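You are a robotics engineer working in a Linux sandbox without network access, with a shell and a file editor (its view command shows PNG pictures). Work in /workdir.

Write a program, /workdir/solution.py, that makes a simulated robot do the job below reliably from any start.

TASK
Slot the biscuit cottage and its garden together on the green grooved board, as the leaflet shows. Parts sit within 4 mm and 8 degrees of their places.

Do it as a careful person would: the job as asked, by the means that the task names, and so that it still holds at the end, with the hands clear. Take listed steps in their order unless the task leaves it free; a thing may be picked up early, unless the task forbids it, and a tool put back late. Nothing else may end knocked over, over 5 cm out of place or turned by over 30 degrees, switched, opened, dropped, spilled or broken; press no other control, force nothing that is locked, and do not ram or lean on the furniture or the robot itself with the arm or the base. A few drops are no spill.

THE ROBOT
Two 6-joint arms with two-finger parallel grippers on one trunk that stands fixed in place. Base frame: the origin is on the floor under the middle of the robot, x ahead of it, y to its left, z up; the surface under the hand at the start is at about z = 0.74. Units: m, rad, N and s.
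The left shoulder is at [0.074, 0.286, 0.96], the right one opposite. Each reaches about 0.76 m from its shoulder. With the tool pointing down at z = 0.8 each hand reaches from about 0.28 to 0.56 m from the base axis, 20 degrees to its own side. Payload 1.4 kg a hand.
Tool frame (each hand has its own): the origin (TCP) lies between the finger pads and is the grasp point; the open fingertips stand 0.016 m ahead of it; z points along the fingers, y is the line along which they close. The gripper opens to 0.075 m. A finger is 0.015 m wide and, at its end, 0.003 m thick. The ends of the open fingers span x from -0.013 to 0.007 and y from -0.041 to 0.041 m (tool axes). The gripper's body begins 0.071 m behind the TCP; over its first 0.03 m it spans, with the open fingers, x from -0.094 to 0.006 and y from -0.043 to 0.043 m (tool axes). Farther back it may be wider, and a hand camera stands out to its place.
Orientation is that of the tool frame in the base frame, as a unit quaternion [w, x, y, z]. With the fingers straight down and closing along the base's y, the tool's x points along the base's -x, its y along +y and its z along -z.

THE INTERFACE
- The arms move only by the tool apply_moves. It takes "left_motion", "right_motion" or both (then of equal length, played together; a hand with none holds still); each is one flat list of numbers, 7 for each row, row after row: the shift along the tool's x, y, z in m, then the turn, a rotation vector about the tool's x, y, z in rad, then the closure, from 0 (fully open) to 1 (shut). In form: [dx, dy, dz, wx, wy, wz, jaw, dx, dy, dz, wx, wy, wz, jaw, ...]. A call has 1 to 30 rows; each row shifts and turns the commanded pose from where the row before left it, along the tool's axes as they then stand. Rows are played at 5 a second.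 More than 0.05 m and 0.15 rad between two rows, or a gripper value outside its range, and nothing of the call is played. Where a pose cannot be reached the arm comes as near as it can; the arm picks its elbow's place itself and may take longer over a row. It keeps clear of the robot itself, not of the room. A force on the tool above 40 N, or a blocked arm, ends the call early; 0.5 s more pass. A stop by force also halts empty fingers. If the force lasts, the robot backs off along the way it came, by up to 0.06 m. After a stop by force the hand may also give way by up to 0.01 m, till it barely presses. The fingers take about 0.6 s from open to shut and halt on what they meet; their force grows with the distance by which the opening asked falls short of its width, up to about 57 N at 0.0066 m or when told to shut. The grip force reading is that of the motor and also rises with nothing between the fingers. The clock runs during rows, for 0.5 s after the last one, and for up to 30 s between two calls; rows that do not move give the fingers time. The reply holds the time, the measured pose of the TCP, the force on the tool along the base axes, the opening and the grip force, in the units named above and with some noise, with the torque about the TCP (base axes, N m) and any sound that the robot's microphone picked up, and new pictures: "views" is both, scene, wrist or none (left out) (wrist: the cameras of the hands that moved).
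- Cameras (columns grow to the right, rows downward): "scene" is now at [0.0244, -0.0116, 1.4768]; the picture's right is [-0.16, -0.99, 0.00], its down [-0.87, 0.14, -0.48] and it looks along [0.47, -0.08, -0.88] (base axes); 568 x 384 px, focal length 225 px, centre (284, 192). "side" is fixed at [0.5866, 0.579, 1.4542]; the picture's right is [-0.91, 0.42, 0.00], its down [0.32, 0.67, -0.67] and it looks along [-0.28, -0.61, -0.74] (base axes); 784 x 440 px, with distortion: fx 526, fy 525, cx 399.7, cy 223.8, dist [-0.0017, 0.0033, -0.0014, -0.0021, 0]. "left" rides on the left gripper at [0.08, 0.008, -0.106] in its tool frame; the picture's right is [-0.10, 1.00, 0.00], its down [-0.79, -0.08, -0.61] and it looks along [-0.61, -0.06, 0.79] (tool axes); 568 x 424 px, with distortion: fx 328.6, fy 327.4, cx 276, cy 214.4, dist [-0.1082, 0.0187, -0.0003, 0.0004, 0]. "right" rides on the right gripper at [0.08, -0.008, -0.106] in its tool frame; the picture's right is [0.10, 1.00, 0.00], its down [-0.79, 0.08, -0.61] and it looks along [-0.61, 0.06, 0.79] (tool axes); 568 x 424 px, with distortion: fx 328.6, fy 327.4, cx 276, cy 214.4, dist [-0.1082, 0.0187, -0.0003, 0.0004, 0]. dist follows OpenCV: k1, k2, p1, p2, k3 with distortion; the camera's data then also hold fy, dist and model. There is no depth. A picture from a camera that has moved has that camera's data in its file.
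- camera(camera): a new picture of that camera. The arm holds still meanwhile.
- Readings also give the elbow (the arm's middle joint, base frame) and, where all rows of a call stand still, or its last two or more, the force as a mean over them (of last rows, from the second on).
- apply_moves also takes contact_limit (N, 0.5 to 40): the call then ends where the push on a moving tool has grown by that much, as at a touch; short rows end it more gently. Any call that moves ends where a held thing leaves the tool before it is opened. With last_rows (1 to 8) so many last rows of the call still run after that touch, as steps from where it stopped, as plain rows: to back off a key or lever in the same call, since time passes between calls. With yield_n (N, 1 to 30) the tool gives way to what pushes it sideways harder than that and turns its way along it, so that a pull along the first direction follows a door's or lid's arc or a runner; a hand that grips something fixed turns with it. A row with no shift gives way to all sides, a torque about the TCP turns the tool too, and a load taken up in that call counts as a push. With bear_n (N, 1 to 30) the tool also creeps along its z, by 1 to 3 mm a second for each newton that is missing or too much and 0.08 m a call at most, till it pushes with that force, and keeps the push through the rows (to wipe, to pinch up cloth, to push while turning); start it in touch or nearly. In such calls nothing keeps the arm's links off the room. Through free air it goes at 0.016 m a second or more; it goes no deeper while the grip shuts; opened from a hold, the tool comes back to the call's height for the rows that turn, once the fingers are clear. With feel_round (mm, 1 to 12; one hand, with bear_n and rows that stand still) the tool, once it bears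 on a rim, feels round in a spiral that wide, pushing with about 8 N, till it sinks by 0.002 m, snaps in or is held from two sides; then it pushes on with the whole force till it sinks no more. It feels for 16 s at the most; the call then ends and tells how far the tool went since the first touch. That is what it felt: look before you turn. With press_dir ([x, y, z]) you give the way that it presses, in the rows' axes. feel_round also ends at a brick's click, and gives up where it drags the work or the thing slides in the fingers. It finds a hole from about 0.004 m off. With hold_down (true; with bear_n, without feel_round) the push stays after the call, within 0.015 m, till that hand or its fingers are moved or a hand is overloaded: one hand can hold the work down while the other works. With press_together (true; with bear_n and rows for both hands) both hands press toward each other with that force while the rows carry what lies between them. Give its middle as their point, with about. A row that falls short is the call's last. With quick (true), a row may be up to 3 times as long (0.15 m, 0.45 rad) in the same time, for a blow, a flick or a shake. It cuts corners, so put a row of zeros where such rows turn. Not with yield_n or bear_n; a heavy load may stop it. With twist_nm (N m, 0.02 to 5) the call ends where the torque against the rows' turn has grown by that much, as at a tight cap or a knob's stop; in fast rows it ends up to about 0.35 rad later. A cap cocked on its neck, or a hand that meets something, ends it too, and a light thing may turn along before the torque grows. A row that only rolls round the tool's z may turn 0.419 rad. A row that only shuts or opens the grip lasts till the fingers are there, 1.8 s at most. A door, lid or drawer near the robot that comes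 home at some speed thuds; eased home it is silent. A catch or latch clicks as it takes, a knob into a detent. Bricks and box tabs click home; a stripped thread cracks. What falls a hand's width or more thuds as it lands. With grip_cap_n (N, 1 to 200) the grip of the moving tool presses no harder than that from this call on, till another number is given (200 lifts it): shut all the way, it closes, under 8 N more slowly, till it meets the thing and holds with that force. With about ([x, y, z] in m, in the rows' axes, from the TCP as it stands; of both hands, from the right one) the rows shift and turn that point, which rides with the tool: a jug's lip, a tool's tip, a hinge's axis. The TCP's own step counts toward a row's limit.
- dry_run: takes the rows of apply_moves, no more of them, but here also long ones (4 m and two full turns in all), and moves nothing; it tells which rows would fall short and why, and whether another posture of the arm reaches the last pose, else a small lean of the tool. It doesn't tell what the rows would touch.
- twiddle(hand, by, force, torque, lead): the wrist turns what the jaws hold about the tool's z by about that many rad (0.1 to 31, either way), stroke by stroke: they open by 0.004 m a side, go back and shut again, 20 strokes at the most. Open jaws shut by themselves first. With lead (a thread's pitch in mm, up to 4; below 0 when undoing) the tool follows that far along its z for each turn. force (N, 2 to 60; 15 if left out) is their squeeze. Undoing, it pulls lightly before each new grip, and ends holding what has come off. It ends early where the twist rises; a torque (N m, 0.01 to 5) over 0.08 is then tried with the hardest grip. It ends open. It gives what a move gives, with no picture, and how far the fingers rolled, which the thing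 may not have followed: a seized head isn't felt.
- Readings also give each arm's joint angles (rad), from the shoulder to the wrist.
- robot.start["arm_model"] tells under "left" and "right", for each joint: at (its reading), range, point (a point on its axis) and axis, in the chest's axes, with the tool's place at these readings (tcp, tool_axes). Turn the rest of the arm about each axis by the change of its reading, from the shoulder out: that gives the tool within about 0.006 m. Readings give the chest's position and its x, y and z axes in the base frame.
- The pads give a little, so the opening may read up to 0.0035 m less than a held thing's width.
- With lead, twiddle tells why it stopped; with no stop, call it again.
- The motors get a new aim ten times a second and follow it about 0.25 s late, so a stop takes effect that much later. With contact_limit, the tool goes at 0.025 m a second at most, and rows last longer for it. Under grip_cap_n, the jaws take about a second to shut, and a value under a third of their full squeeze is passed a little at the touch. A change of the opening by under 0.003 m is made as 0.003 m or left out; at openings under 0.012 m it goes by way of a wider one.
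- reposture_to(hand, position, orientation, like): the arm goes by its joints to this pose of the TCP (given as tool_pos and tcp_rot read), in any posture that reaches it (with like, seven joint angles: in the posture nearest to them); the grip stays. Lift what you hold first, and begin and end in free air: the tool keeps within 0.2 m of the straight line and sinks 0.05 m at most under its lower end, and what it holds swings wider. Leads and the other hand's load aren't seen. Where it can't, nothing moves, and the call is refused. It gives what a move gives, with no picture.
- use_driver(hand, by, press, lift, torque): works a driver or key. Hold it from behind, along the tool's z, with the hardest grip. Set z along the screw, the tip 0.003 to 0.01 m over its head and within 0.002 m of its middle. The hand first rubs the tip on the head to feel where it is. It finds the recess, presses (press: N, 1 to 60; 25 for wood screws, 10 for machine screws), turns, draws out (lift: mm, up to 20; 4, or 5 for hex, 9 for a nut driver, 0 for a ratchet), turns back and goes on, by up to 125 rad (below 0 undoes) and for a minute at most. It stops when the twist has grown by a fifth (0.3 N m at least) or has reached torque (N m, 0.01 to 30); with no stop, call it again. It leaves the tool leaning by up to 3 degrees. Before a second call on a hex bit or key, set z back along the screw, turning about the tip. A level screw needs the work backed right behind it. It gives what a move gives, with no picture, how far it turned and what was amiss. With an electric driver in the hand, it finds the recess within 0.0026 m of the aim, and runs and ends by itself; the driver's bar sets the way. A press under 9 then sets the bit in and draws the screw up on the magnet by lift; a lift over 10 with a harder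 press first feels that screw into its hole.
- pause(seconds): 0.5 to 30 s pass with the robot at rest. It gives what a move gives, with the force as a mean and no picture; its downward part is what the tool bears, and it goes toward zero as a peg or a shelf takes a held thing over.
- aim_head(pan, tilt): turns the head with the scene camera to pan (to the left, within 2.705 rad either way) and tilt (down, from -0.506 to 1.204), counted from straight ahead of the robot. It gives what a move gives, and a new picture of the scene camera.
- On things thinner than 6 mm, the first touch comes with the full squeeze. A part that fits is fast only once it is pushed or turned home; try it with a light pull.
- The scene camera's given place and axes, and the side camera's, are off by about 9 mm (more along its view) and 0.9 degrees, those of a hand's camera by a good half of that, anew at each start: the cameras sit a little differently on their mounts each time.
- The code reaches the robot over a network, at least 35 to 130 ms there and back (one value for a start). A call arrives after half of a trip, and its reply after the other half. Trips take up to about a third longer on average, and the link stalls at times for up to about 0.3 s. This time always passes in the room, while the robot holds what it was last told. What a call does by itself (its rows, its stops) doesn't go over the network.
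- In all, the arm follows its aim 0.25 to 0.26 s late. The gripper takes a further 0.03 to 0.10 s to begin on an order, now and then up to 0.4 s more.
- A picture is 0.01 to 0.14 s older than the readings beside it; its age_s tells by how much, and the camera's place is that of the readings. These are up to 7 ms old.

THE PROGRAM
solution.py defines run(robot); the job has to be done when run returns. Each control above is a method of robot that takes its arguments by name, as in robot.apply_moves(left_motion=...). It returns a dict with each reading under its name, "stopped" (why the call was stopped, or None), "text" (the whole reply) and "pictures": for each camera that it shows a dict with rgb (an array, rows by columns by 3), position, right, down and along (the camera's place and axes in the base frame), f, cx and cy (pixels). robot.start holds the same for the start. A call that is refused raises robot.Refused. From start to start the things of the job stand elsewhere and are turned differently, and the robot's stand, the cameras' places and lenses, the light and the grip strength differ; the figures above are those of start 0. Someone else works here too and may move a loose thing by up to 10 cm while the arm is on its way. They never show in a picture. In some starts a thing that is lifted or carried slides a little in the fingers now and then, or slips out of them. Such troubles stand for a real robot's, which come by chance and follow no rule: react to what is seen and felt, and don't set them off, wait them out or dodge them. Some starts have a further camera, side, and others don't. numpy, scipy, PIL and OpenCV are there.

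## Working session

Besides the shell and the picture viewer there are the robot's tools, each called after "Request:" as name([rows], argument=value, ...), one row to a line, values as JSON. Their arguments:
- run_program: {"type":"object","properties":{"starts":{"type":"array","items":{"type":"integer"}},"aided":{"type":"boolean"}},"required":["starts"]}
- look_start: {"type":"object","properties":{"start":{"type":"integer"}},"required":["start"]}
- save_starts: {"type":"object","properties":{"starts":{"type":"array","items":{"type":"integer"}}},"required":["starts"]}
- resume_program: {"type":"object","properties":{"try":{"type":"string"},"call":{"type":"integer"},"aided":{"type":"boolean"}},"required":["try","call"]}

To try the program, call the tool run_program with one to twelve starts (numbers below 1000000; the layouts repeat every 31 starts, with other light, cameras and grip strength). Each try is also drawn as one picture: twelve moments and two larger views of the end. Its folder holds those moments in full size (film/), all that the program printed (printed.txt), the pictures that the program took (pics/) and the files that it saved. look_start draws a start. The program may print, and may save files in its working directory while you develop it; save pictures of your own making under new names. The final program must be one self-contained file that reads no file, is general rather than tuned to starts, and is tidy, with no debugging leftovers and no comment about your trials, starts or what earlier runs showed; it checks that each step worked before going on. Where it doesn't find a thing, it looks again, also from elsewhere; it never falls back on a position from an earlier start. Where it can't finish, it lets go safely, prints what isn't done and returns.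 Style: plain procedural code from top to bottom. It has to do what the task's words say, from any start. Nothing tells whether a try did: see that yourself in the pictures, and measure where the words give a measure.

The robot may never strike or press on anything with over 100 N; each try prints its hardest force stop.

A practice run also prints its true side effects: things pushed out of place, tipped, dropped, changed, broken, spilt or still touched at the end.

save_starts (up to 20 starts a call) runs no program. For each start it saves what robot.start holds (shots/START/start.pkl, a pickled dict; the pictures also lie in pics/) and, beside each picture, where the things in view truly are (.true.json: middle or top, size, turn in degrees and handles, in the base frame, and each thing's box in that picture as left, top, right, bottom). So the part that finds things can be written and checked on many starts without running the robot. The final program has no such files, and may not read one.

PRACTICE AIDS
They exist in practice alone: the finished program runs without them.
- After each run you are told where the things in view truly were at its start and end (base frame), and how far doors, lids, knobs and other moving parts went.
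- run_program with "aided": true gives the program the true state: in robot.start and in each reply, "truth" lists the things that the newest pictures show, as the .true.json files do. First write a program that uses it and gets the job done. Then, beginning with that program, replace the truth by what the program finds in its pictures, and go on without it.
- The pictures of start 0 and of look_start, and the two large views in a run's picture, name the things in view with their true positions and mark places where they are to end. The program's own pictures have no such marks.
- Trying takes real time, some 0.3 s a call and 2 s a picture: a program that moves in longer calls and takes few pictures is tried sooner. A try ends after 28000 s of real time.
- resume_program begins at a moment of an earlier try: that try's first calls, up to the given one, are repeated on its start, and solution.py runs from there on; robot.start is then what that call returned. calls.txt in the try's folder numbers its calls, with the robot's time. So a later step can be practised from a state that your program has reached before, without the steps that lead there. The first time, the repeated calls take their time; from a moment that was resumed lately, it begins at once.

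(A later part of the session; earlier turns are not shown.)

View /workdir/v/o.png

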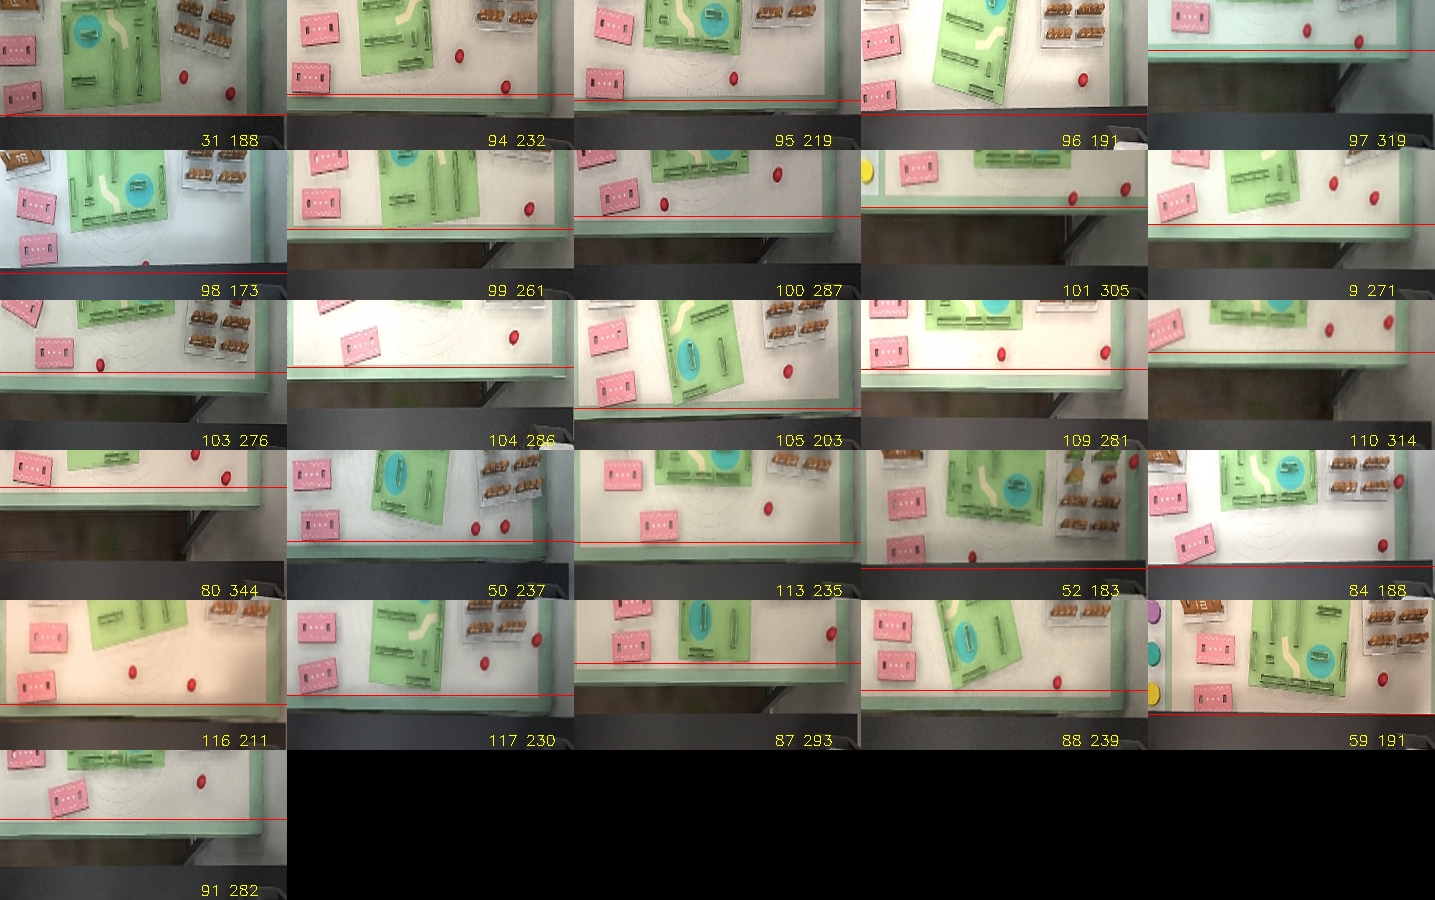

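```bash
cd /workdir && cat src/b_solids.py src/c_shapes.py
```

```text
# ---------------------------------------------------------------- solids

PAINTS = {
    "mat": (215, 210, 200), "rack": (205, 204, 200), "lawn": (140, 185, 115),
    "rail": (165, 215, 135), "pond": (65, 175, 170), "path": (230, 212, 175),
    "biscuit": (170, 105, 55), "leaf": (115, 160, 60), "fir": (45, 105, 60),
    "red": (190, 45, 45), "yellow": (205, 175, 55), "pink": (228, 140, 155),
    "finger": (55, 55, 55),
}
PAINT = {name: i for i, name in enumerate(PAINTS)}
RGB = np.array(list(PAINTS.values()), float)
UPRIGHT = turn(x=90 * DEG)


def rectangle(x, y, length, width):
    return np.array([(-1, -1), (1, -1), (1, 1), (-1, 1)]) * (length / 2, width / 2) + (x, y)


def ellipse(x, y, a, b, count=36):
    angle = np.arange(count) * 2 * np.pi / count
    return np.c_[x + a * np.cos(angle), y + b * np.sin(angle)]


def mirrored(half):
    """The whole outline from its right half, listed from the foot to the top."""
    half = np.array(half, float)
    return np.r_[half, half[half[:, 0] > 0][::-1] * (-1, 1)]


def spaced(a, b, step):
    count = max(1, round(np.linalg.norm(b - a) / step))
    return a + (b - a) * ((np.arange(count)[:, None] + 0.5) / count)


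def within_outline(a, b, uv):
    u, v = uv[:, :1], uv[:, 1:2]
    slope = (b[:, 0] - a[:, 0]) / (b[:, 1] - a[:, 1] + 1e-15)
    crossed = ((a[:, 1] > v) != (b[:, 1] > v)) & (u < a[:, 0] + (v - a[:, 1]) * slope)
    return crossed.sum(1) % 2 == 1


def prism(loops, low, high, face, side, frame=np.eye(4), step=3.0):
    """An outline (anticlockwise, then holes clockwise; mm) drawn out from low to high.

    Its edge points are what pictures are matched with; its skin is what the hands keep clear of."""
    loops = [np.array(loop, float) * MM for loop in loops]
    low, high, step = low * MM, high * MM, step * MM
    a = np.concatenate(loops)
    b = np.concatenate([np.roll(loop, -1, 0) for loop in loops])
    way = unit(b - a)
    before = unit(a - np.concatenate([np.roll(loop, 1, 0) for loop in loops]))
    levels = (low, high) if high - low > MM else (high,)
    lines = [(np.r_[p, z], np.r_[q, z]) for p, q in zip(a, b) for z in levels]
    lines += [(np.r_[p, low], np.r_[p, high]) for p in a[(way * before).sum(1) < 0.85] if len(levels) == 2]
    runs = [spaced(p, q, step) for p, q in lines]
    tangents = np.concatenate([np.tile(unit(q - p), (len(run), 1)) for run, (p, q) in zip(runs, lines)])
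    points = np.concatenate(runs)
    grid = np.mgrid[a[:, 0].min():a[:, 0].max():0.004, a[:, 1].min():a[:, 1].max():0.004].reshape(2, -1).T
    grid = grid[within_outline(a, b, grid)]
    skin = np.concatenate([points] + [np.c_[grid, np.full(len(grid), z)] for z in levels])
    return {"frame": frame, "a": a, "b": b, "out": np.c_[way[:, 1], -way[:, 0]],
            "box": np.array([np.r_[a.min(0), low], np.r_[a.max(0), high]]),
            "face": PAINT[face], "side": PAINT[side], "skin": carry(frame, skin),
            "points": carry(frame, points), "tangents": tangents @ frame[:3, :3].T, "normals": 0 * points}


def lump(corners, paint, step):
    """The convex body round these corners (mm), with a skin of points this far apart."""
    corners = np.array(corners, float) * MM
    hull = ConvexHull(corners)
    skin = np.concatenate([spaced(p, c, step * MM / 2) for a, b, c in corners[hull.simplices]
                           for p in spaced(a, b, step * MM / 2)])
    skin = np.r_[corners, skin]
    skin = skin[np.unique(np.round(skin / (step * MM)), axis=0, return_index=True)[1]]
    none = np.zeros((0, 3))
    return {"frame": np.eye(4), "planes": np.unique(hull.equations.round(7), axis=0), "face": PAINT[paint],
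            "box": np.array([corners.min(0), corners.max(0)]), "skin": skin, "pad": (0.6 * step - 1.8) * MM,
            "points": none, "tangents": none, "normals": none}


def dome(profile, paint):
    """A round body from its (radius, height) profile; its outline in a picture depends on the view."""
    solid = lump([(x, y, z) for radius, z in profile for x, y in ellipse(0, 0, radius, radius, 20)], paint, 4)
    ring = ellipse(0, 0, 1, 1, 30)
    points = [np.c_[ring * profile[0, 0], np.zeros(len(ring))]]
    tangents, normals = [np.c_[ring[:, ::-1] * (-1, 1), np.zeros(len(ring))]], [0 * points[0]]
    for a, b in zip(profile, profile[1:]):
        up, out = unit(b - a) * (-1, 1)
        for radius, z in spaced(a, b, 2.5):
            points.append(np.c_[ring * radius, np.full(len(ring), z)])
            normals.append(np.c_[ring * out, np.full(len(ring), up)])
            tangents.append(0 * points[0])
    return dict(solid, points=np.concatenate(points) * MM, tangents=np.concatenate(tangents),
                normals=np.concatenate(normals))


def hit_prism(solid, eye, rays):
    a, b, out = solid["a"], solid["b"], solid["out"]
    low, high = solid["box"][:, 2]
    front = ((eye[:2] - a) * out).sum(1)
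    rate = rays[:, :2] @ out.T
    far = -front / np.minimum(rate, -1e-12)
    along = ((eye[:2] - a) * (b - a)).sum(1) + far * (rays[:, :2] @ (b - a).T)
    level = eye[2] + far * rays[:, 2:]
    met = (front > 0) & (along >= 0) & (along <= ((b - a) ** 2).sum(1)) & (level >= low) & (level <= high)
    far = np.where(met & (rate < 0), far, np.inf)
    normal = np.c_[out[far.argmin(1)], np.zeros(len(rays))]
    far = far.min(1)
    paint = np.full(len(rays), solid["side"])
    if not low <= eye[2] <= high:
        cap = (np.clip(eye[2], low, high) - eye[2]) / rays[:, 2]
        met = (cap > 0) & within_outline(a, b, eye[:2] + cap[:, None] * rays[:, :2])
        far[met], paint[met], normal[met] = cap[met], solid["face"], (0, 0, np.sign(eye[2] - high))
    return far, paint, normal


def hit_lump(solid, eye, rays):
    planes = solid["planes"]
    rate = rays @ planes[:, :3].T + 1e-15
    far = -(planes[:, :3] @ eye + planes[:, 3]) / rate
    enter = np.where(rate < 0, far, -np.inf)
    leave = np.where(rate > 0, far, np.inf).min(1)
    far = np.where((enter.max(1) < leave) & (leave > 0), enter.max(1), np.inf)
    return far, np.full(len(rays), solid["face"]), planes[enter.argmax(1), :3]


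def cast(bodies, eye, rays):
    """Distance, paint, surface normal and body number of what each ray meets first."""
    far = np.where(rays[:, 2] < 0, (TABLE_Z - 0.01 - eye[2]) / np.minimum(rays[:, 2], -1e-9), 9.0)
    paint = np.full(len(rays), PAINT["mat"])
    normal = np.tile((0.0, 0.0, 1.0), (len(rays), 1))
    owner = np.full(len(rays), -1)
    for number, body in enumerate(bodies):
        for solid in body["solids"]:
            frame = body["pose"] @ solid["frame"]
            start = carry(inv(frame), eye)
            to_middle = frame[:3, :3] @ (solid["box"].mean(0) - start)
            radius = np.linalg.norm(solid["box"][1] - solid["box"][0]) / 2
            near = np.flatnonzero(to_middle @ to_middle - (rays @ to_middle) ** 2 < radius ** 2)
            local = rays[near] @ frame[:3, :3] + 1e-15
            slabs = (solid["box"][:, None] + [[[-1e-6]], [[1e-6]]] - start) / local
            inside = slabs.min(0).max(1) < slabs.max(0).min(1)
            if inside.any():
                near = near[inside]
                t, p, n = (hit_lump if "planes" in solid else hit_prism)(solid, start, local[inside])
                first = t < far[near]
                near = near[first]
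                far[near], paint[near], owner[near] = t[first], p[first], number
                normal[near] = n[first] @ frame[:3, :3].T
    return far, paint, normal, owner


# ---------------------------------------------------------------- the kit (mm)
# A standing biscuit has x along it, y through it and z up from the middle of its foot.

LAWN_TOP, RACK_TOP, RAIL = 5, 8, 9
SLOPE = np.arctan2(38, 56)
SLOPE_FRAME = shift(z=100 * MM) @ turn(y=SLOPE) @ shift(x=42.5 * MM)
TAB = carry(SLOPE_FRAME, np.array([(7, 0, 0), (7, 0, 9), (4, 0, 13), (-4, 0, 13), (-7, 0, 9), (-7, 0, 0)]) * MM)
TIERS = [(34, 0), (34, 10), (36, 18), (23, 36), (29, 36), (17, 58), (21.5, 58)]
HALF_OUTLINES = {
    "wall": [(54, 0), (54, 60), (41.6, 60), (39.6, 57), (39.6, 30.5), (30.4, 30.5), (30.4, 57), (28.4, 60)],
    "gable": [(27, 0), (27, 11), (31.4, 17), (31.4, 31), (40.6, 31), (40.6, 17), (45, 11), (45, 0), (56, 0), (56, 62),
              *(TAB[:, ::2] / MM), (3.8, 97.4), (3.8, 115.5), (2.3, 118)],
    "cleft tree": TIERS + [(13, 72), (6.6, 72), (4.6, 69), (4.6, 38)],
    "pointed tree": [(4.6, 39), (4.6, 17), (9, 11), (9, 0)] + TIERS + [(0, 90)],
    "toadstool": [(11, 0), (11, 10), (9, 24), (22, 24), (20.3, 33.2), (15.6, 41), (8.4, 46.2), (0, 48)],
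    "frog": [(22, 0), (22, 11), (27, 19.5), (19, 26.5), (21, 38.5), (18.5, 50), (14, 54), (8.5, 53.5), (4, 48.5),
             (0, 47.5)],
    "gate": [(22, 0), (22, 30), (20.3, 36.1), (15.6, 41.3), (8.4, 44.8), (0, 46)],
    "fence": [(34, 0), (34, 30), (25.5, 38), (17, 30), (8.5, 38), (0, 30)],
}
GUMDROP = np.array([(12.2, 0), (12.1, 5), (11.7, 10), (10.5, 14.5), (8.7, 18.5), (5, 21.2), (1, 22)])
ICING = {"cleft tree": "leaf", "pointed tree": "fir", "toadstool": "red", "frog": "leaf", "gate": "yellow"}
GROOVE_LENGTH = {"wall": 115.1, "gable": 119.2, "cleft tree": 75.2, "pointed tree": 75.2, "toadstool": 29.2,
                 "frog": 51.3, "gate": 51.3, "fence": 75.2}

# Kind, x, y and heading in degrees of each groove.
BOARD_GROOVES = [("cleft tree", 82, 55.5, 0), ("wall", -81, 35.5, 90), ("wall", -9, 35.5, 90),
                 ("toadstool", -85, -52.5, 0), ("frog", 62, -34.5, 0), ("gate", 0, -91.5, 0),
                 ("fence", -132, -39.5, 90), ("fence", 132, -39.5, 90), ("fence", -72, -91.5, 0), ("fence", 72, -91.5, 0)]
RACK_GROOVES = {
    "house rack": [("wall", 0, -63, 0), ("wall", 0, -21, 0), ("gable", 0, 21, 0), ("gable", 0, 63, 0)],
    "garden rack": [("fence", -46, -90, 0), ("fence", 46, -90, 0), ("fence", -46, -45, 0), ("fence", 46, -45, 0),
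                    ("gate", -46, 0, 0), ("toadstool", 46, 0, 0), ("frog", -46, 45, 0), ("cleft tree", 46, 45, 0),
                    ("pointed tree", -46, 90, 0)],
}
PLATES = ("board", *RACK_GROOVES)
PATH = [(-54, -5.5), (-45.7, -43.6), (-14.2, -65.1), (-8.6, -95), (9.9, -93), (2.3, -54.6), (-30, -32.6), (-36.6, -1.7)]


def spot(x, y, z, heading):
    return shift(x * MM, y * MM, z * MM) @ turn(z=heading * DEG)


def grooved_plate(length, width, top, grooves, paint, rail_paint):
    return [prism([rectangle(0, 0, length, width)], 0, top, paint, paint, step=4)] + [
        prism([rectangle(0, 0, GROOVE_LENGTH[kind], 14.7)], 0, RAIL, rail_paint, paint, spot(x, y, top, heading), 4)
        for kind, x, y, heading in grooves]


SHAPES = {kind: [prism([mirrored(half)], -4, 4, ICING.get(kind, "biscuit"), "biscuit", UPRIGHT, 2.5)]
          for kind, half in HALF_OUTLINES.items()}
SHAPES["roof"] = [prism([rectangle(0, 0, 112, 58), rectangle(-35, 0, 10, 15.6)[::-1], rectangle(35, 0, 10, 15.6)[::-1]],
                        0, 8, "pink", "biscuit")]
SHAPES["gumdrop"] = [dome(GUMDROP, "red")]
SHAPES["house rack"] = grooved_plate(132, 160, RACK_TOP, RACK_GROOVES["house rack"], "rack", "rack")
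SHAPES["garden rack"] = grooved_plate(182, 216, RACK_TOP, RACK_GROOVES["garden rack"], "rack", "rack")
SHAPES["board"] = grooved_plate(290, 215, LAWN_TOP, BOARD_GROOVES, "lawn", "rail") + [
    prism([ellipse(65.4, -43.5, 42.2, 33.5, 60)], LAWN_TOP, LAWN_TOP + 0.05, "pond", "pond"),
    prism([PATH], LAWN_TOP, LAWN_TOP + 0.05, "path", "path")]
SKINS = {kind: np.concatenate([solid["skin"] for solid in solids]) for kind, solids in SHAPES.items()}

# Where the parts belong in the board's frame, and the order of the leaflet's steps.
HOUSE = spot(-45, 35.5, LAWN_TOP, 0)
PLACES = {kind: [spot(x, y, LAWN_TOP, heading) for k, x, y, heading in BOARD_GROOVES if k == kind]
          for kind, *_ in BOARD_GROOVES}
PLACES["pointed tree"] = [PLACES["cleft tree"][0] @ turn(z=90 * DEG)]
PLACES["gable"] = [HOUSE @ shift(y=y * MM) for y in (-35, 35)]
PLACES["roof"] = [HOUSE @ turn(z=side) @ SLOPE_FRAME @ turn(z=90 * DEG) for side in (0, np.pi)]
PLACES["gumdrop"] = [gable @ shift(z=108.5 * MM) for gable in PLACES["gable"]]
COVERED = ("cleft tree", "wall", "gable")
ORDER = ["cleft tree", "wall", "pointed tree", "gable", "roof", "toadstool", "frog", "gumdrop", "gate", "fence"]
```

```bash
cd /workdir && sed -n 1,60p src/e_vision.py && grep -n "askew\|has_fallen\|in_place\|misfit\|prop_up\|standoff(" src/*.py *.py | grep -v "^fallback\|^solution\|^src_\|core_old" | cut -c1-120
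```

```text
# ---------------------------------------------------------------- fitting shapes to pictures

LOG_AXES = np.array([[1 / 3, 1, 0.5], [1 / 3, -1, 0.5], [1 / 3, 0, -1]])


def tones(rgb):
    """Log brightness and two log colour ratios; a colour cast only adds to them."""
    return np.log(np.asarray(rgb, np.float32) + 8) @ LOG_AXES.astype(np.float32)


def camera_pose(picture):
    pose = shift(*picture["position"])
    pose[:3, :3] = Rotation.from_matrix(np.c_[picture["right"], picture["down"], picture["along"]]).as_matrix()
    return pose


def make_view(picture):
    rgb = cv2.GaussianBlur(picture["rgb"].astype(np.float32), (0, 0), 0.6)
    return {"pose": camera_pose(picture), "rgb": rgb, "tones": tones(rgb),
            "focal": np.array([picture["f"], picture.get("fy", picture["f"])]),
            "centre": np.array([picture["cx"], picture["cy"]]) - 0.5,
            "dist": np.array(picture.get("dist", np.zeros(5)), float)}


def project(view, points):
    """Pixels of these points; those behind the camera or far aside land outside the picture."""
    local = carry(inv(view["pose"]), points)
    x, y = np.clip(local[:, :2] / np.maximum(local[:, 2:], 1e-6), -2, 2).T
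    k1, k2, p1, p2, k3 = view["dist"]
    r2 = x * x + y * y
    gain = 1 + r2 * (k1 + r2 * (k2 + r2 * k3))
    bent = np.c_[x * gain + 2 * p1 * x * y + p2 * (r2 + 2 * x * x),
                 y * gain + 2 * p2 * x * y + p1 * (r2 + 2 * y * y)]
    return np.where(local[:, 2:] > 0.01, bent * view["focal"] + view["centre"], -1e4)


def rays_through(view, pixels):
    flat = (np.asarray(pixels, float) - view["centre"]) / view["focal"]
    flat = cv2.undistortPoints(flat.reshape(-1, 1, 2), np.eye(3), view["dist"])[:, 0]
    return unit(np.c_[flat, np.ones(len(flat))]) @ view["pose"][:3, :3].T


def in_picture(view, pixels, border):
    size = view["rgb"].shape[1::-1]
    return ((pixels > border) & (pixels < np.array(size) - 1 - border)).all(-1)


def sample(image, pixels):
    pixels = pixels.astype(np.float32)
    return cv2.remap(image, pixels[..., 0], pixels[..., 1], cv2.INTER_LINEAR, borderMode=cv2.BORDER_REPLICATE)


def visible_edges(view, movers, others, coarse=False):
    """Points on the movers' edges that the camera can see, with the change of tone across each."""
    solids = [(body["pose"], solid) for body in movers for solid in body["solids"]]
    points = np.concatenate([carry(pose, solid["points"]) for pose, solid in solids])
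    tangents, normals = (np.concatenate([solid[key] @ pose[:3, :3].T for pose, solid in solids])
                         for key in ("tangents", "normals"))
    eye, bodies = view["pose"][:3, 3], movers + others
    sight = unit(points - eye)
src/g_plan.py:101:def grip_at(tool, width, cost, spare=40, askew=0.0):
src/g_plan.py:103:    return {"tool": tool, "width": width * MM, "cost": cost, "spare": spare * MM, "askew": askew}
src/g_plan.py:107:    """The ways to hold a part. A gumdrop by the wall or far away can only be pinched askew, to fetch 
src/g_plan.py:121:            for askew in np.array([-17, -9, 9, 17]) * DEG:
src/g_plan.py:122:                height = 18.5 * abs(np.sin(askew)) + (4 - dip) * np.cos(lean) + 6.5 * dip
src/g_plan.py:123:                grips.append(grip_at(shift(z=height * MM) @ turn(x=askew) @ tool @ shift(z=(4 - dip) *
src/g_plan.py:124:                                     24, cost + 14 * askew ** 2, 3.5, askew))
src/g_plan.py:163:    """Where the hand needs it, a roof is hooked over its tabs too flat, or a foot set in its groove a
src/g_plan.py:178:        for likeness in () if grip["askew"] and seat["parent"] else likenesses(kind):
src/i_look.py:181:def prop_up(world, name):
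src/i_look.py:231:            looks = 2 if name not in PLATES and prop_up(world, name) else 1
src/j_job.py:16:def standoff(world, hand, name, tool, opening):
src/j_job.py:69:    away = standoff(world, hand, name, planned, opening) @ inv(planned)
src/j_job.py:167:def misfit(world, name, place):
src/j_job.py:175:def in_place(world, name, place):
src/j_job.py:176:    away, turned = misfit(world, name, place)
src/j_job.py:186:        if (share or 0) >= needed and (seat["parent"] is None or in_place(world, name, local)):
src/j_job.py:201:    reach(world, hand, standoff(world, hand, name, pose_of(world, hand), opening), 6 * MM, 2)
src/k_run.py:7:        there = [name for name in names if world["things"][name]["parent"] == "board" and in_place(world,
src/k_run.py:15:def has_fallen(world, name):
src/k_run.py:28:        fallen = [name for name in names if has_fallen(world, name)]
devrun.py:52:    k=w['things'][n]['kind'];say(' set',r,n,'misfit',f(min(dev_misfit(w,n,q) for q in PLACES[k]),1),'pre','
devrun.py:110:    say('  worst',max((min(dev_misfit(w,n,q) for q in PLACES[t['kind']]),n) for n,t in w['things'].items()
devrun.py:112:def dev_misfit(w,n,q):
devrun.py:113:    t=w['things'][n];l=t['local'];t['local']=inv(pose_of(w,'board'))@pose_of(w,n);r=core.misfit(w,n,q);t['
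e1.py:40:        if (share or 0) >= needed and (seat["parent"] is None or in_place(world, name, local)):
e1.py:56:    reach(world, hand, standoff(world, hand, name, pose_of(world, hand), opening), 6 * MM, 2)
e1.py:102:redo('k_run.py','def misfit(','def build(','''def open_work(world, kind):
e1.py:106:        there = [name for name in names if world["things"][name]["parent"] == "board" and in_place(world, name
e1.py:115:sub('j_job.py',('def has_stayed(','''def misfit(world, name, place):
e1.py:123:def in_place(world, name, place):
e1.py:124:    away, turned = misfit(world, name, place)
plantest.py:8:    return '%s%s%s%+03d%s%s %.1f'%(kind[:2],p['hand'][0].upper(),'f' if p['grip']['width']<.012 else 'e',r
```

```bash
cd /workdir; ls; wc -l src/*.py; cat src/a_head.py src/b_solids.py src/c_shapes.py
```

```text
__pycache__
armcal.pkl
armcal.py
armcal2.py
boardba.py
boardfit.py
brief.py
core.py
core_old.py
dev2.py
dev3.py
devlib.py
devrun.py
devw.py
e1.py
e2.py
ed.py
fake.py
fallback1.py
fing0.py
kin.py
kinfit.py
layout.json
lib0.py
mk.sh
pics
pl.sh
plantest.py
rackba.py
reach0.py
rect0.py
rect1.py
res.py
runs
shots
sm.sh
sol_dev.py
sol_drop.py
solution.py
src
src_old
src_v1
src_v2
src_v3
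src_v4
src_v5
src_v6
src_v7
start0
t.py
t2.py
v
    59 src/a_head.py
   152 src/b_solids.py
    73 src/c_shapes.py
    84 src/d_arm.py
   169 src/e_vision.py
   201 src/f_world.py
   289 src/g_plan.py
   186 src/h_move.py
   285 src/i_look.py
   412 src/j_job.py
    95 src/k_run.py
  2005 total
"""Slots the biscuit cottage and its garden together on the grooved board."""
from functools import cache
from itertools import chain, islice, product

import cv2
import numpy as np
from scipy.spatial import ConvexHull, cKDTree
from scipy.spatial.transform import Rotation

MM = 0.001
DEG = np.pi / 180
TABLE_Z = 0.74
HANDS = ("left", "right")


# ---------------------------------------------------------------- poses (4 x 4)

def shift(x=0.0, y=0.0, z=0.0):
    pose = np.eye(4)
    pose[:3, 3] = x, y, z
    return pose


def turn(x=0.0, y=0.0, z=0.0):
    pose = np.eye(4)
    pose[:3, :3] = cv2.Rodrigues(np.array([x, y, z], float))[0]
    return pose


def from_six(six):
    return shift(*six[:3]) @ turn(*six[3:])


def to_six(pose):
    return np.r_[pose[:3, 3], Rotation.from_matrix(pose[:3, :3]).as_rotvec()]


def inv(pose):
    back = np.eye(4)
    back[:3, :3] = pose[:3, :3].T
    back[:3, 3] = -pose[:3, :3].T @ pose[:3, 3]
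    return back


def carry(pose, points):
    return points @ pose[:3, :3].T + pose[:3, 3]


def adjoint(pose):
    """Takes a small motion (shift, turn) from the pose's own axes to the outer ones."""
    matrix = np.kron(np.eye(2), pose[:3, :3])
    matrix[:3, 3:] = np.cross(pose[:3, 3], pose[:3, :3].T).T
    return matrix


def unit(vectors):
    return vectors / np.maximum(np.linalg.norm(vectors, axis=-1, keepdims=True), 1e-12)


# ---------------------------------------------------------------- solids

PAINTS = {
    "mat": (215, 210, 200), "rack": (205, 204, 200), "lawn": (140, 185, 115),
    "rail": (165, 215, 135), "pond": (65, 175, 170), "path": (230, 212, 175),
    "biscuit": (170, 105, 55), "leaf": (115, 160, 60), "fir": (45, 105, 60),
    "red": (190, 45, 45), "yellow": (205, 175, 55), "pink": (228, 140, 155),
    "finger": (55, 55, 55),
}
PAINT = {name: i for i, name in enumerate(PAINTS)}
RGB = np.array(list(PAINTS.values()), float)
UPRIGHT = turn(x=90 * DEG)


def rectangle(x, y, length, width):
    return np.array([(-1, -1), (1, -1), (1, 1), (-1, 1)]) * (length / 2, width / 2) + (x, y)


def ellipse(x, y, a, b, count=36):
    angle = np.arange(count) * 2 * np.pi / count
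    return np.c_[x + a * np.cos(angle), y + b * np.sin(angle)]


def mirrored(half):
    """The whole outline from its right half, listed from the foot to the top."""
    half = np.array(half, float)
    return np.r_[half, half[half[:, 0] > 0][::-1] * (-1, 1)]


def spaced(a, b, step):
    count = max(1, round(np.linalg.norm(b - a) / step))
    return a + (b - a) * ((np.arange(count)[:, None] + 0.5) / count)


def within_outline(a, b, uv):
    u, v = uv[:, :1], uv[:, 1:2]
    slope = (b[:, 0] - a[:, 0]) / (b[:, 1] - a[:, 1] + 1e-15)
    crossed = ((a[:, 1] > v) != (b[:, 1] > v)) & (u < a[:, 0] + (v - a[:, 1]) * slope)
    return crossed.sum(1) % 2 == 1


def prism(loops, low, high, face, side, frame=np.eye(4), step=3.0):
    """An outline (anticlockwise, then holes clockwise; mm) drawn out from low to high.

    Its edge points are what pictures are matched with; its skin is what the hands keep clear of."""
    loops = [np.array(loop, float) * MM for loop in loops]
    low, high, step = low * MM, high * MM, step * MM
    a = np.concatenate(loops)
    b = np.concatenate([np.roll(loop, -1, 0) for loop in loops])
    way = unit(b - a)
    before = unit(a - np.concatenate([np.roll(loop, 1, 0) for loop in loops]))
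    levels = (low, high) if high - low > MM else (high,)
    lines = [(np.r_[p, z], np.r_[q, z]) for p, q in zip(a, b) for z in levels]
    lines += [(np.r_[p, low], np.r_[p, high]) for p in a[(way * before).sum(1) < 0.85] if len(levels) == 2]
    runs = [spaced(p, q, step) for p, q in lines]
    tangents = np.concatenate([np.tile(unit(q - p), (len(run), 1)) for run, (p, q) in zip(runs, lines)])
    points = np.concatenate(runs)
    grid = np.mgrid[a[:, 0].min():a[:, 0].max():0.004, a[:, 1].min():a[:, 1].max():0.004].reshape(2, -1).T
    grid = grid[within_outline(a, b, grid)]
    skin = np.concatenate([points] + [np.c_[grid, np.full(len(grid), z)] for z in levels])
    return {"frame": frame, "a": a, "b": b, "out": np.c_[way[:, 1], -way[:, 0]],
            "box": np.array([np.r_[a.min(0), low], np.r_[a.max(0), high]]),
            "face": PAINT[face], "side": PAINT[side], "skin": carry(frame, skin),
            "points": carry(frame, points), "tangents": tangents @ frame[:3, :3].T, "normals": 0 * points}


def lump(corners, paint, step):
    """The convex body round these corners (mm), with a skin of points this far apart."""
    corners = np.array(corners, float) * MM
    hull = ConvexHull(corners)
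    skin = np.concatenate([spaced(p, c, step * MM / 2) for a, b, c in corners[hull.simplices]
                           for p in spaced(a, b, step * MM / 2)])
    skin = np.r_[corners, skin]
    skin = skin[np.unique(np.round(skin / (step * MM)), axis=0, return_index=True)[1]]
    none = np.zeros((0, 3))
    return {"frame": np.eye(4), "planes": np.unique(hull.equations.round(7), axis=0), "face": PAINT[paint],
            "box": np.array([corners.min(0), corners.max(0)]), "skin": skin, "pad": (0.6 * step - 1.8) * MM,
            "points": none, "tangents": none, "normals": none}


def dome(profile, paint):
    """A round body from its (radius, height) profile; its outline in a picture depends on the view."""
    solid = lump([(x, y, z) for radius, z in profile for x, y in ellipse(0, 0, radius, radius, 20)], paint, 4)
    ring = ellipse(0, 0, 1, 1, 30)
    points = [np.c_[ring * profile[0, 0], np.zeros(len(ring))]]
    tangents, normals = [np.c_[ring[:, ::-1] * (-1, 1), np.zeros(len(ring))]], [0 * points[0]]
    for a, b in zip(profile, profile[1:]):
        up, out = unit(b - a) * (-1, 1)
        for radius, z in spaced(a, b, 2.5):
            points.append(np.c_[ring * radius, np.full(len(ring), z)])
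            normals.append(np.c_[ring * out, np.full(len(ring), up)])
            tangents.append(0 * points[0])
    return dict(solid, points=np.concatenate(points) * MM, tangents=np.concatenate(tangents),
                normals=np.concatenate(normals))


def hit_prism(solid, eye, rays):
    a, b, out = solid["a"], solid["b"], solid["out"]
    low, high = solid["box"][:, 2]
    front = ((eye[:2] - a) * out).sum(1)
    rate = rays[:, :2] @ out.T
    far = -front / np.minimum(rate, -1e-12)
    along = ((eye[:2] - a) * (b - a)).sum(1) + far * (rays[:, :2] @ (b - a).T)
    level = eye[2] + far * rays[:, 2:]
    met = (front > 0) & (along >= 0) & (along <= ((b - a) ** 2).sum(1)) & (level >= low) & (level <= high)
    far = np.where(met & (rate < 0), far, np.inf)
    normal = np.c_[out[far.argmin(1)], np.zeros(len(rays))]
    far = far.min(1)
    paint = np.full(len(rays), solid["side"])
    if not low <= eye[2] <= high:
        cap = (np.clip(eye[2], low, high) - eye[2]) / rays[:, 2]
        met = (cap > 0) & within_outline(a, b, eye[:2] + cap[:, None] * rays[:, :2])
        far[met], paint[met], normal[met] = cap[met], solid["face"], (0, 0, np.sign(eye[2] - high))
    return far, paint, normal


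def hit_lump(solid, eye, rays):
    planes = solid["planes"]
    rate = rays @ planes[:, :3].T + 1e-15
    far = -(planes[:, :3] @ eye + planes[:, 3]) / rate
    enter = np.where(rate < 0, far, -np.inf)
    leave = np.where(rate > 0, far, np.inf).min(1)
    far = np.where((enter.max(1) < leave) & (leave > 0), enter.max(1), np.inf)
    return far, np.full(len(rays), solid["face"]), planes[enter.argmax(1), :3]


def cast(bodies, eye, rays):
    """Distance, paint, surface normal and body number of what each ray meets first."""
    far = np.where(rays[:, 2] < 0, (TABLE_Z - 0.01 - eye[2]) / np.minimum(rays[:, 2], -1e-9), 9.0)
    paint = np.full(len(rays), PAINT["mat"])
    normal = np.tile((0.0, 0.0, 1.0), (len(rays), 1))
    owner = np.full(len(rays), -1)
    for number, body in enumerate(bodies):
        for solid in body["solids"]:
            frame = body["pose"] @ solid["frame"]
            start = carry(inv(frame), eye)
            to_middle = frame[:3, :3] @ (solid["box"].mean(0) - start)
            radius = np.linalg.norm(solid["box"][1] - solid["box"][0]) / 2
            near = np.flatnonzero(to_middle @ to_middle - (rays @ to_middle) ** 2 < radius ** 2)
            local = rays[near] @ frame[:3, :3] + 1e-15
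            slabs = (solid["box"][:, None] + [[[-1e-6]], [[1e-6]]] - start) / local
            inside = slabs.min(0).max(1) < slabs.max(0).min(1)
            if inside.any():
                near = near[inside]
                t, p, n = (hit_lump if "planes" in solid else hit_prism)(solid, start, local[inside])
                first = t < far[near]
                near = near[first]
                far[near], paint[near], owner[near] = t[first], p[first], number
                normal[near] = n[first] @ frame[:3, :3].T
    return far, paint, normal, owner


# ---------------------------------------------------------------- the kit (mm)
# A standing biscuit has x along it, y through it and z up from the middle of its foot.

LAWN_TOP, RACK_TOP, RAIL = 5, 8, 9
SLOPE = np.arctan2(38, 56)
SLOPE_FRAME = shift(z=100 * MM) @ turn(y=SLOPE) @ shift(x=42.5 * MM)
TAB = carry(SLOPE_FRAME, np.array([(7, 0, 0), (7, 0, 9), (4, 0, 13), (-4, 0, 13), (-7, 0, 9), (-7, 0, 0)]) * MM)
TIERS = [(34, 0), (34, 10), (36, 18), (23, 36), (29, 36), (17, 58), (21.5, 58)]
HALF_OUTLINES = {
    "wall": [(54, 0), (54, 60), (41.6, 60), (39.6, 57), (39.6, 30.5), (30.4, 30.5), (30.4, 57), (28.4, 60)],
    "gable": [(27, 0), (27, 11), (31.4, 17), (31.4, 31), (40.6, 31), (40.6, 17), (45, 11), (45, 0), (56, 0), (56, 62),
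              *(TAB[:, ::2] / MM), (3.8, 97.4), (3.8, 115.5), (2.3, 118)],
    "cleft tree": TIERS + [(13, 72), (6.6, 72), (4.6, 69), (4.6, 38)],
    "pointed tree": [(4.6, 39), (4.6, 17), (9, 11), (9, 0)] + TIERS + [(0, 90)],
    "toadstool": [(11, 0), (11, 10), (9, 24), (22, 24), (20.3, 33.2), (15.6, 41), (8.4, 46.2), (0, 48)],
    "frog": [(22, 0), (22, 11), (27, 19.5), (19, 26.5), (21, 38.5), (18.5, 50), (14, 54), (8.5, 53.5), (4, 48.5),
             (0, 47.5)],
    "gate": [(22, 0), (22, 30), (20.3, 36.1), (15.6, 41.3), (8.4, 44.8), (0, 46)],
    "fence": [(34, 0), (34, 30), (25.5, 38), (17, 30), (8.5, 38), (0, 30)],
}
GUMDROP = np.array([(12.2, 0), (12.1, 5), (11.7, 10), (10.5, 14.5), (8.7, 18.5), (5, 21.2), (1, 22)])
ICING = {"cleft tree": "leaf", "pointed tree": "fir", "toadstool": "red", "frog": "leaf", "gate": "yellow"}
GROOVE_LENGTH = {"wall": 115.1, "gable": 119.2, "cleft tree": 75.2, "pointed tree": 75.2, "toadstool": 29.2,
                 "frog": 51.3, "gate": 51.3, "fence": 75.2}

# Kind, x, y and heading in degrees of each groove.
BOARD_GROOVES = [("cleft tree", 82, 55.5, 0), ("wall", -81, 35.5, 90), ("wall", -9, 35.5, 90),
                 ("toadstool", -85, -52.5, 0), ("frog", 62, -34.5, 0), ("gate", 0, -91.5, 0),
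                 ("fence", -132, -39.5, 90), ("fence", 132, -39.5, 90), ("fence", -72, -91.5, 0), ("fence", 72, -91.5, 0)]
RACK_GROOVES = {
    "house rack": [("wall", 0, -63, 0), ("wall", 0, -21, 0), ("gable", 0, 21, 0), ("gable", 0, 63, 0)],
    "garden rack": [("fence", -46, -90, 0), ("fence", 46, -90, 0), ("fence", -46, -45, 0), ("fence", 46, -45, 0),
                    ("gate", -46, 0, 0), ("toadstool", 46, 0, 0), ("frog", -46, 45, 0), ("cleft tree", 46, 45, 0),
                    ("pointed tree", -46, 90, 0)],
}
PLATES = ("board", *RACK_GROOVES)
PATH = [(-54, -5.5), (-45.7, -43.6), (-14.2, -65.1), (-8.6, -95), (9.9, -93), (2.3, -54.6), (-30, -32.6), (-36.6, -1.7)]


def spot(x, y, z, heading):
    return shift(x * MM, y * MM, z * MM) @ turn(z=heading * DEG)


def grooved_plate(length, width, top, grooves, paint, rail_paint):
    return [prism([rectangle(0, 0, length, width)], 0, top, paint, paint, step=4)] + [
        prism([rectangle(0, 0, GROOVE_LENGTH[kind], 14.7)], 0, RAIL, rail_paint, paint, spot(x, y, top, heading), 4)
        for kind, x, y, heading in grooves]


SHAPES = {kind: [prism([mirrored(half)], -4, 4, ICING.get(kind, "biscuit"), "biscuit", UPRIGHT, 2.5)]
          for kind, half in HALF_OUTLINES.items()}
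SHAPES["roof"] = [prism([rectangle(0, 0, 112, 58), rectangle(-35, 0, 10, 15.6)[::-1], rectangle(35, 0, 10, 15.6)[::-1]],
                        0, 8, "pink", "biscuit")]
SHAPES["gumdrop"] = [dome(GUMDROP, "red")]
SHAPES["house rack"] = grooved_plate(132, 160, RACK_TOP, RACK_GROOVES["house rack"], "rack", "rack")
SHAPES["garden rack"] = grooved_plate(182, 216, RACK_TOP, RACK_GROOVES["garden rack"], "rack", "rack")
SHAPES["board"] = grooved_plate(290, 215, LAWN_TOP, BOARD_GROOVES, "lawn", "rail") + [
    prism([ellipse(65.4, -43.5, 42.2, 33.5, 60)], LAWN_TOP, LAWN_TOP + 0.05, "pond", "pond"),
    prism([PATH], LAWN_TOP, LAWN_TOP + 0.05, "path", "path")]
SKINS = {kind: np.concatenate([solid["skin"] for solid in solids]) for kind, solids in SHAPES.items()}

# Where the parts belong in the board's frame, and the order of the leaflet's steps.
HOUSE = spot(-45, 35.5, LAWN_TOP, 0)
PLACES = {kind: [spot(x, y, LAWN_TOP, heading) for k, x, y, heading in BOARD_GROOVES if k == kind]
          for kind, *_ in BOARD_GROOVES}
PLACES["pointed tree"] = [PLACES["cleft tree"][0] @ turn(z=90 * DEG)]
PLACES["gable"] = [HOUSE @ shift(y=y * MM) for y in (-35, 35)]
PLACES["roof"] = [HOUSE @ turn(z=side) @ SLOPE_FRAME @ turn(z=90 * DEG) for side in (0, np.pi)]
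PLACES["gumdrop"] = [gable @ shift(z=108.5 * MM) for gable in PLACES["gable"]]
COVERED = ("cleft tree", "wall", "gable")
ORDER = ["cleft tree", "wall", "pointed tree", "gable", "roof", "toadstool", "frog", "gumdrop", "gate", "fence"]
```

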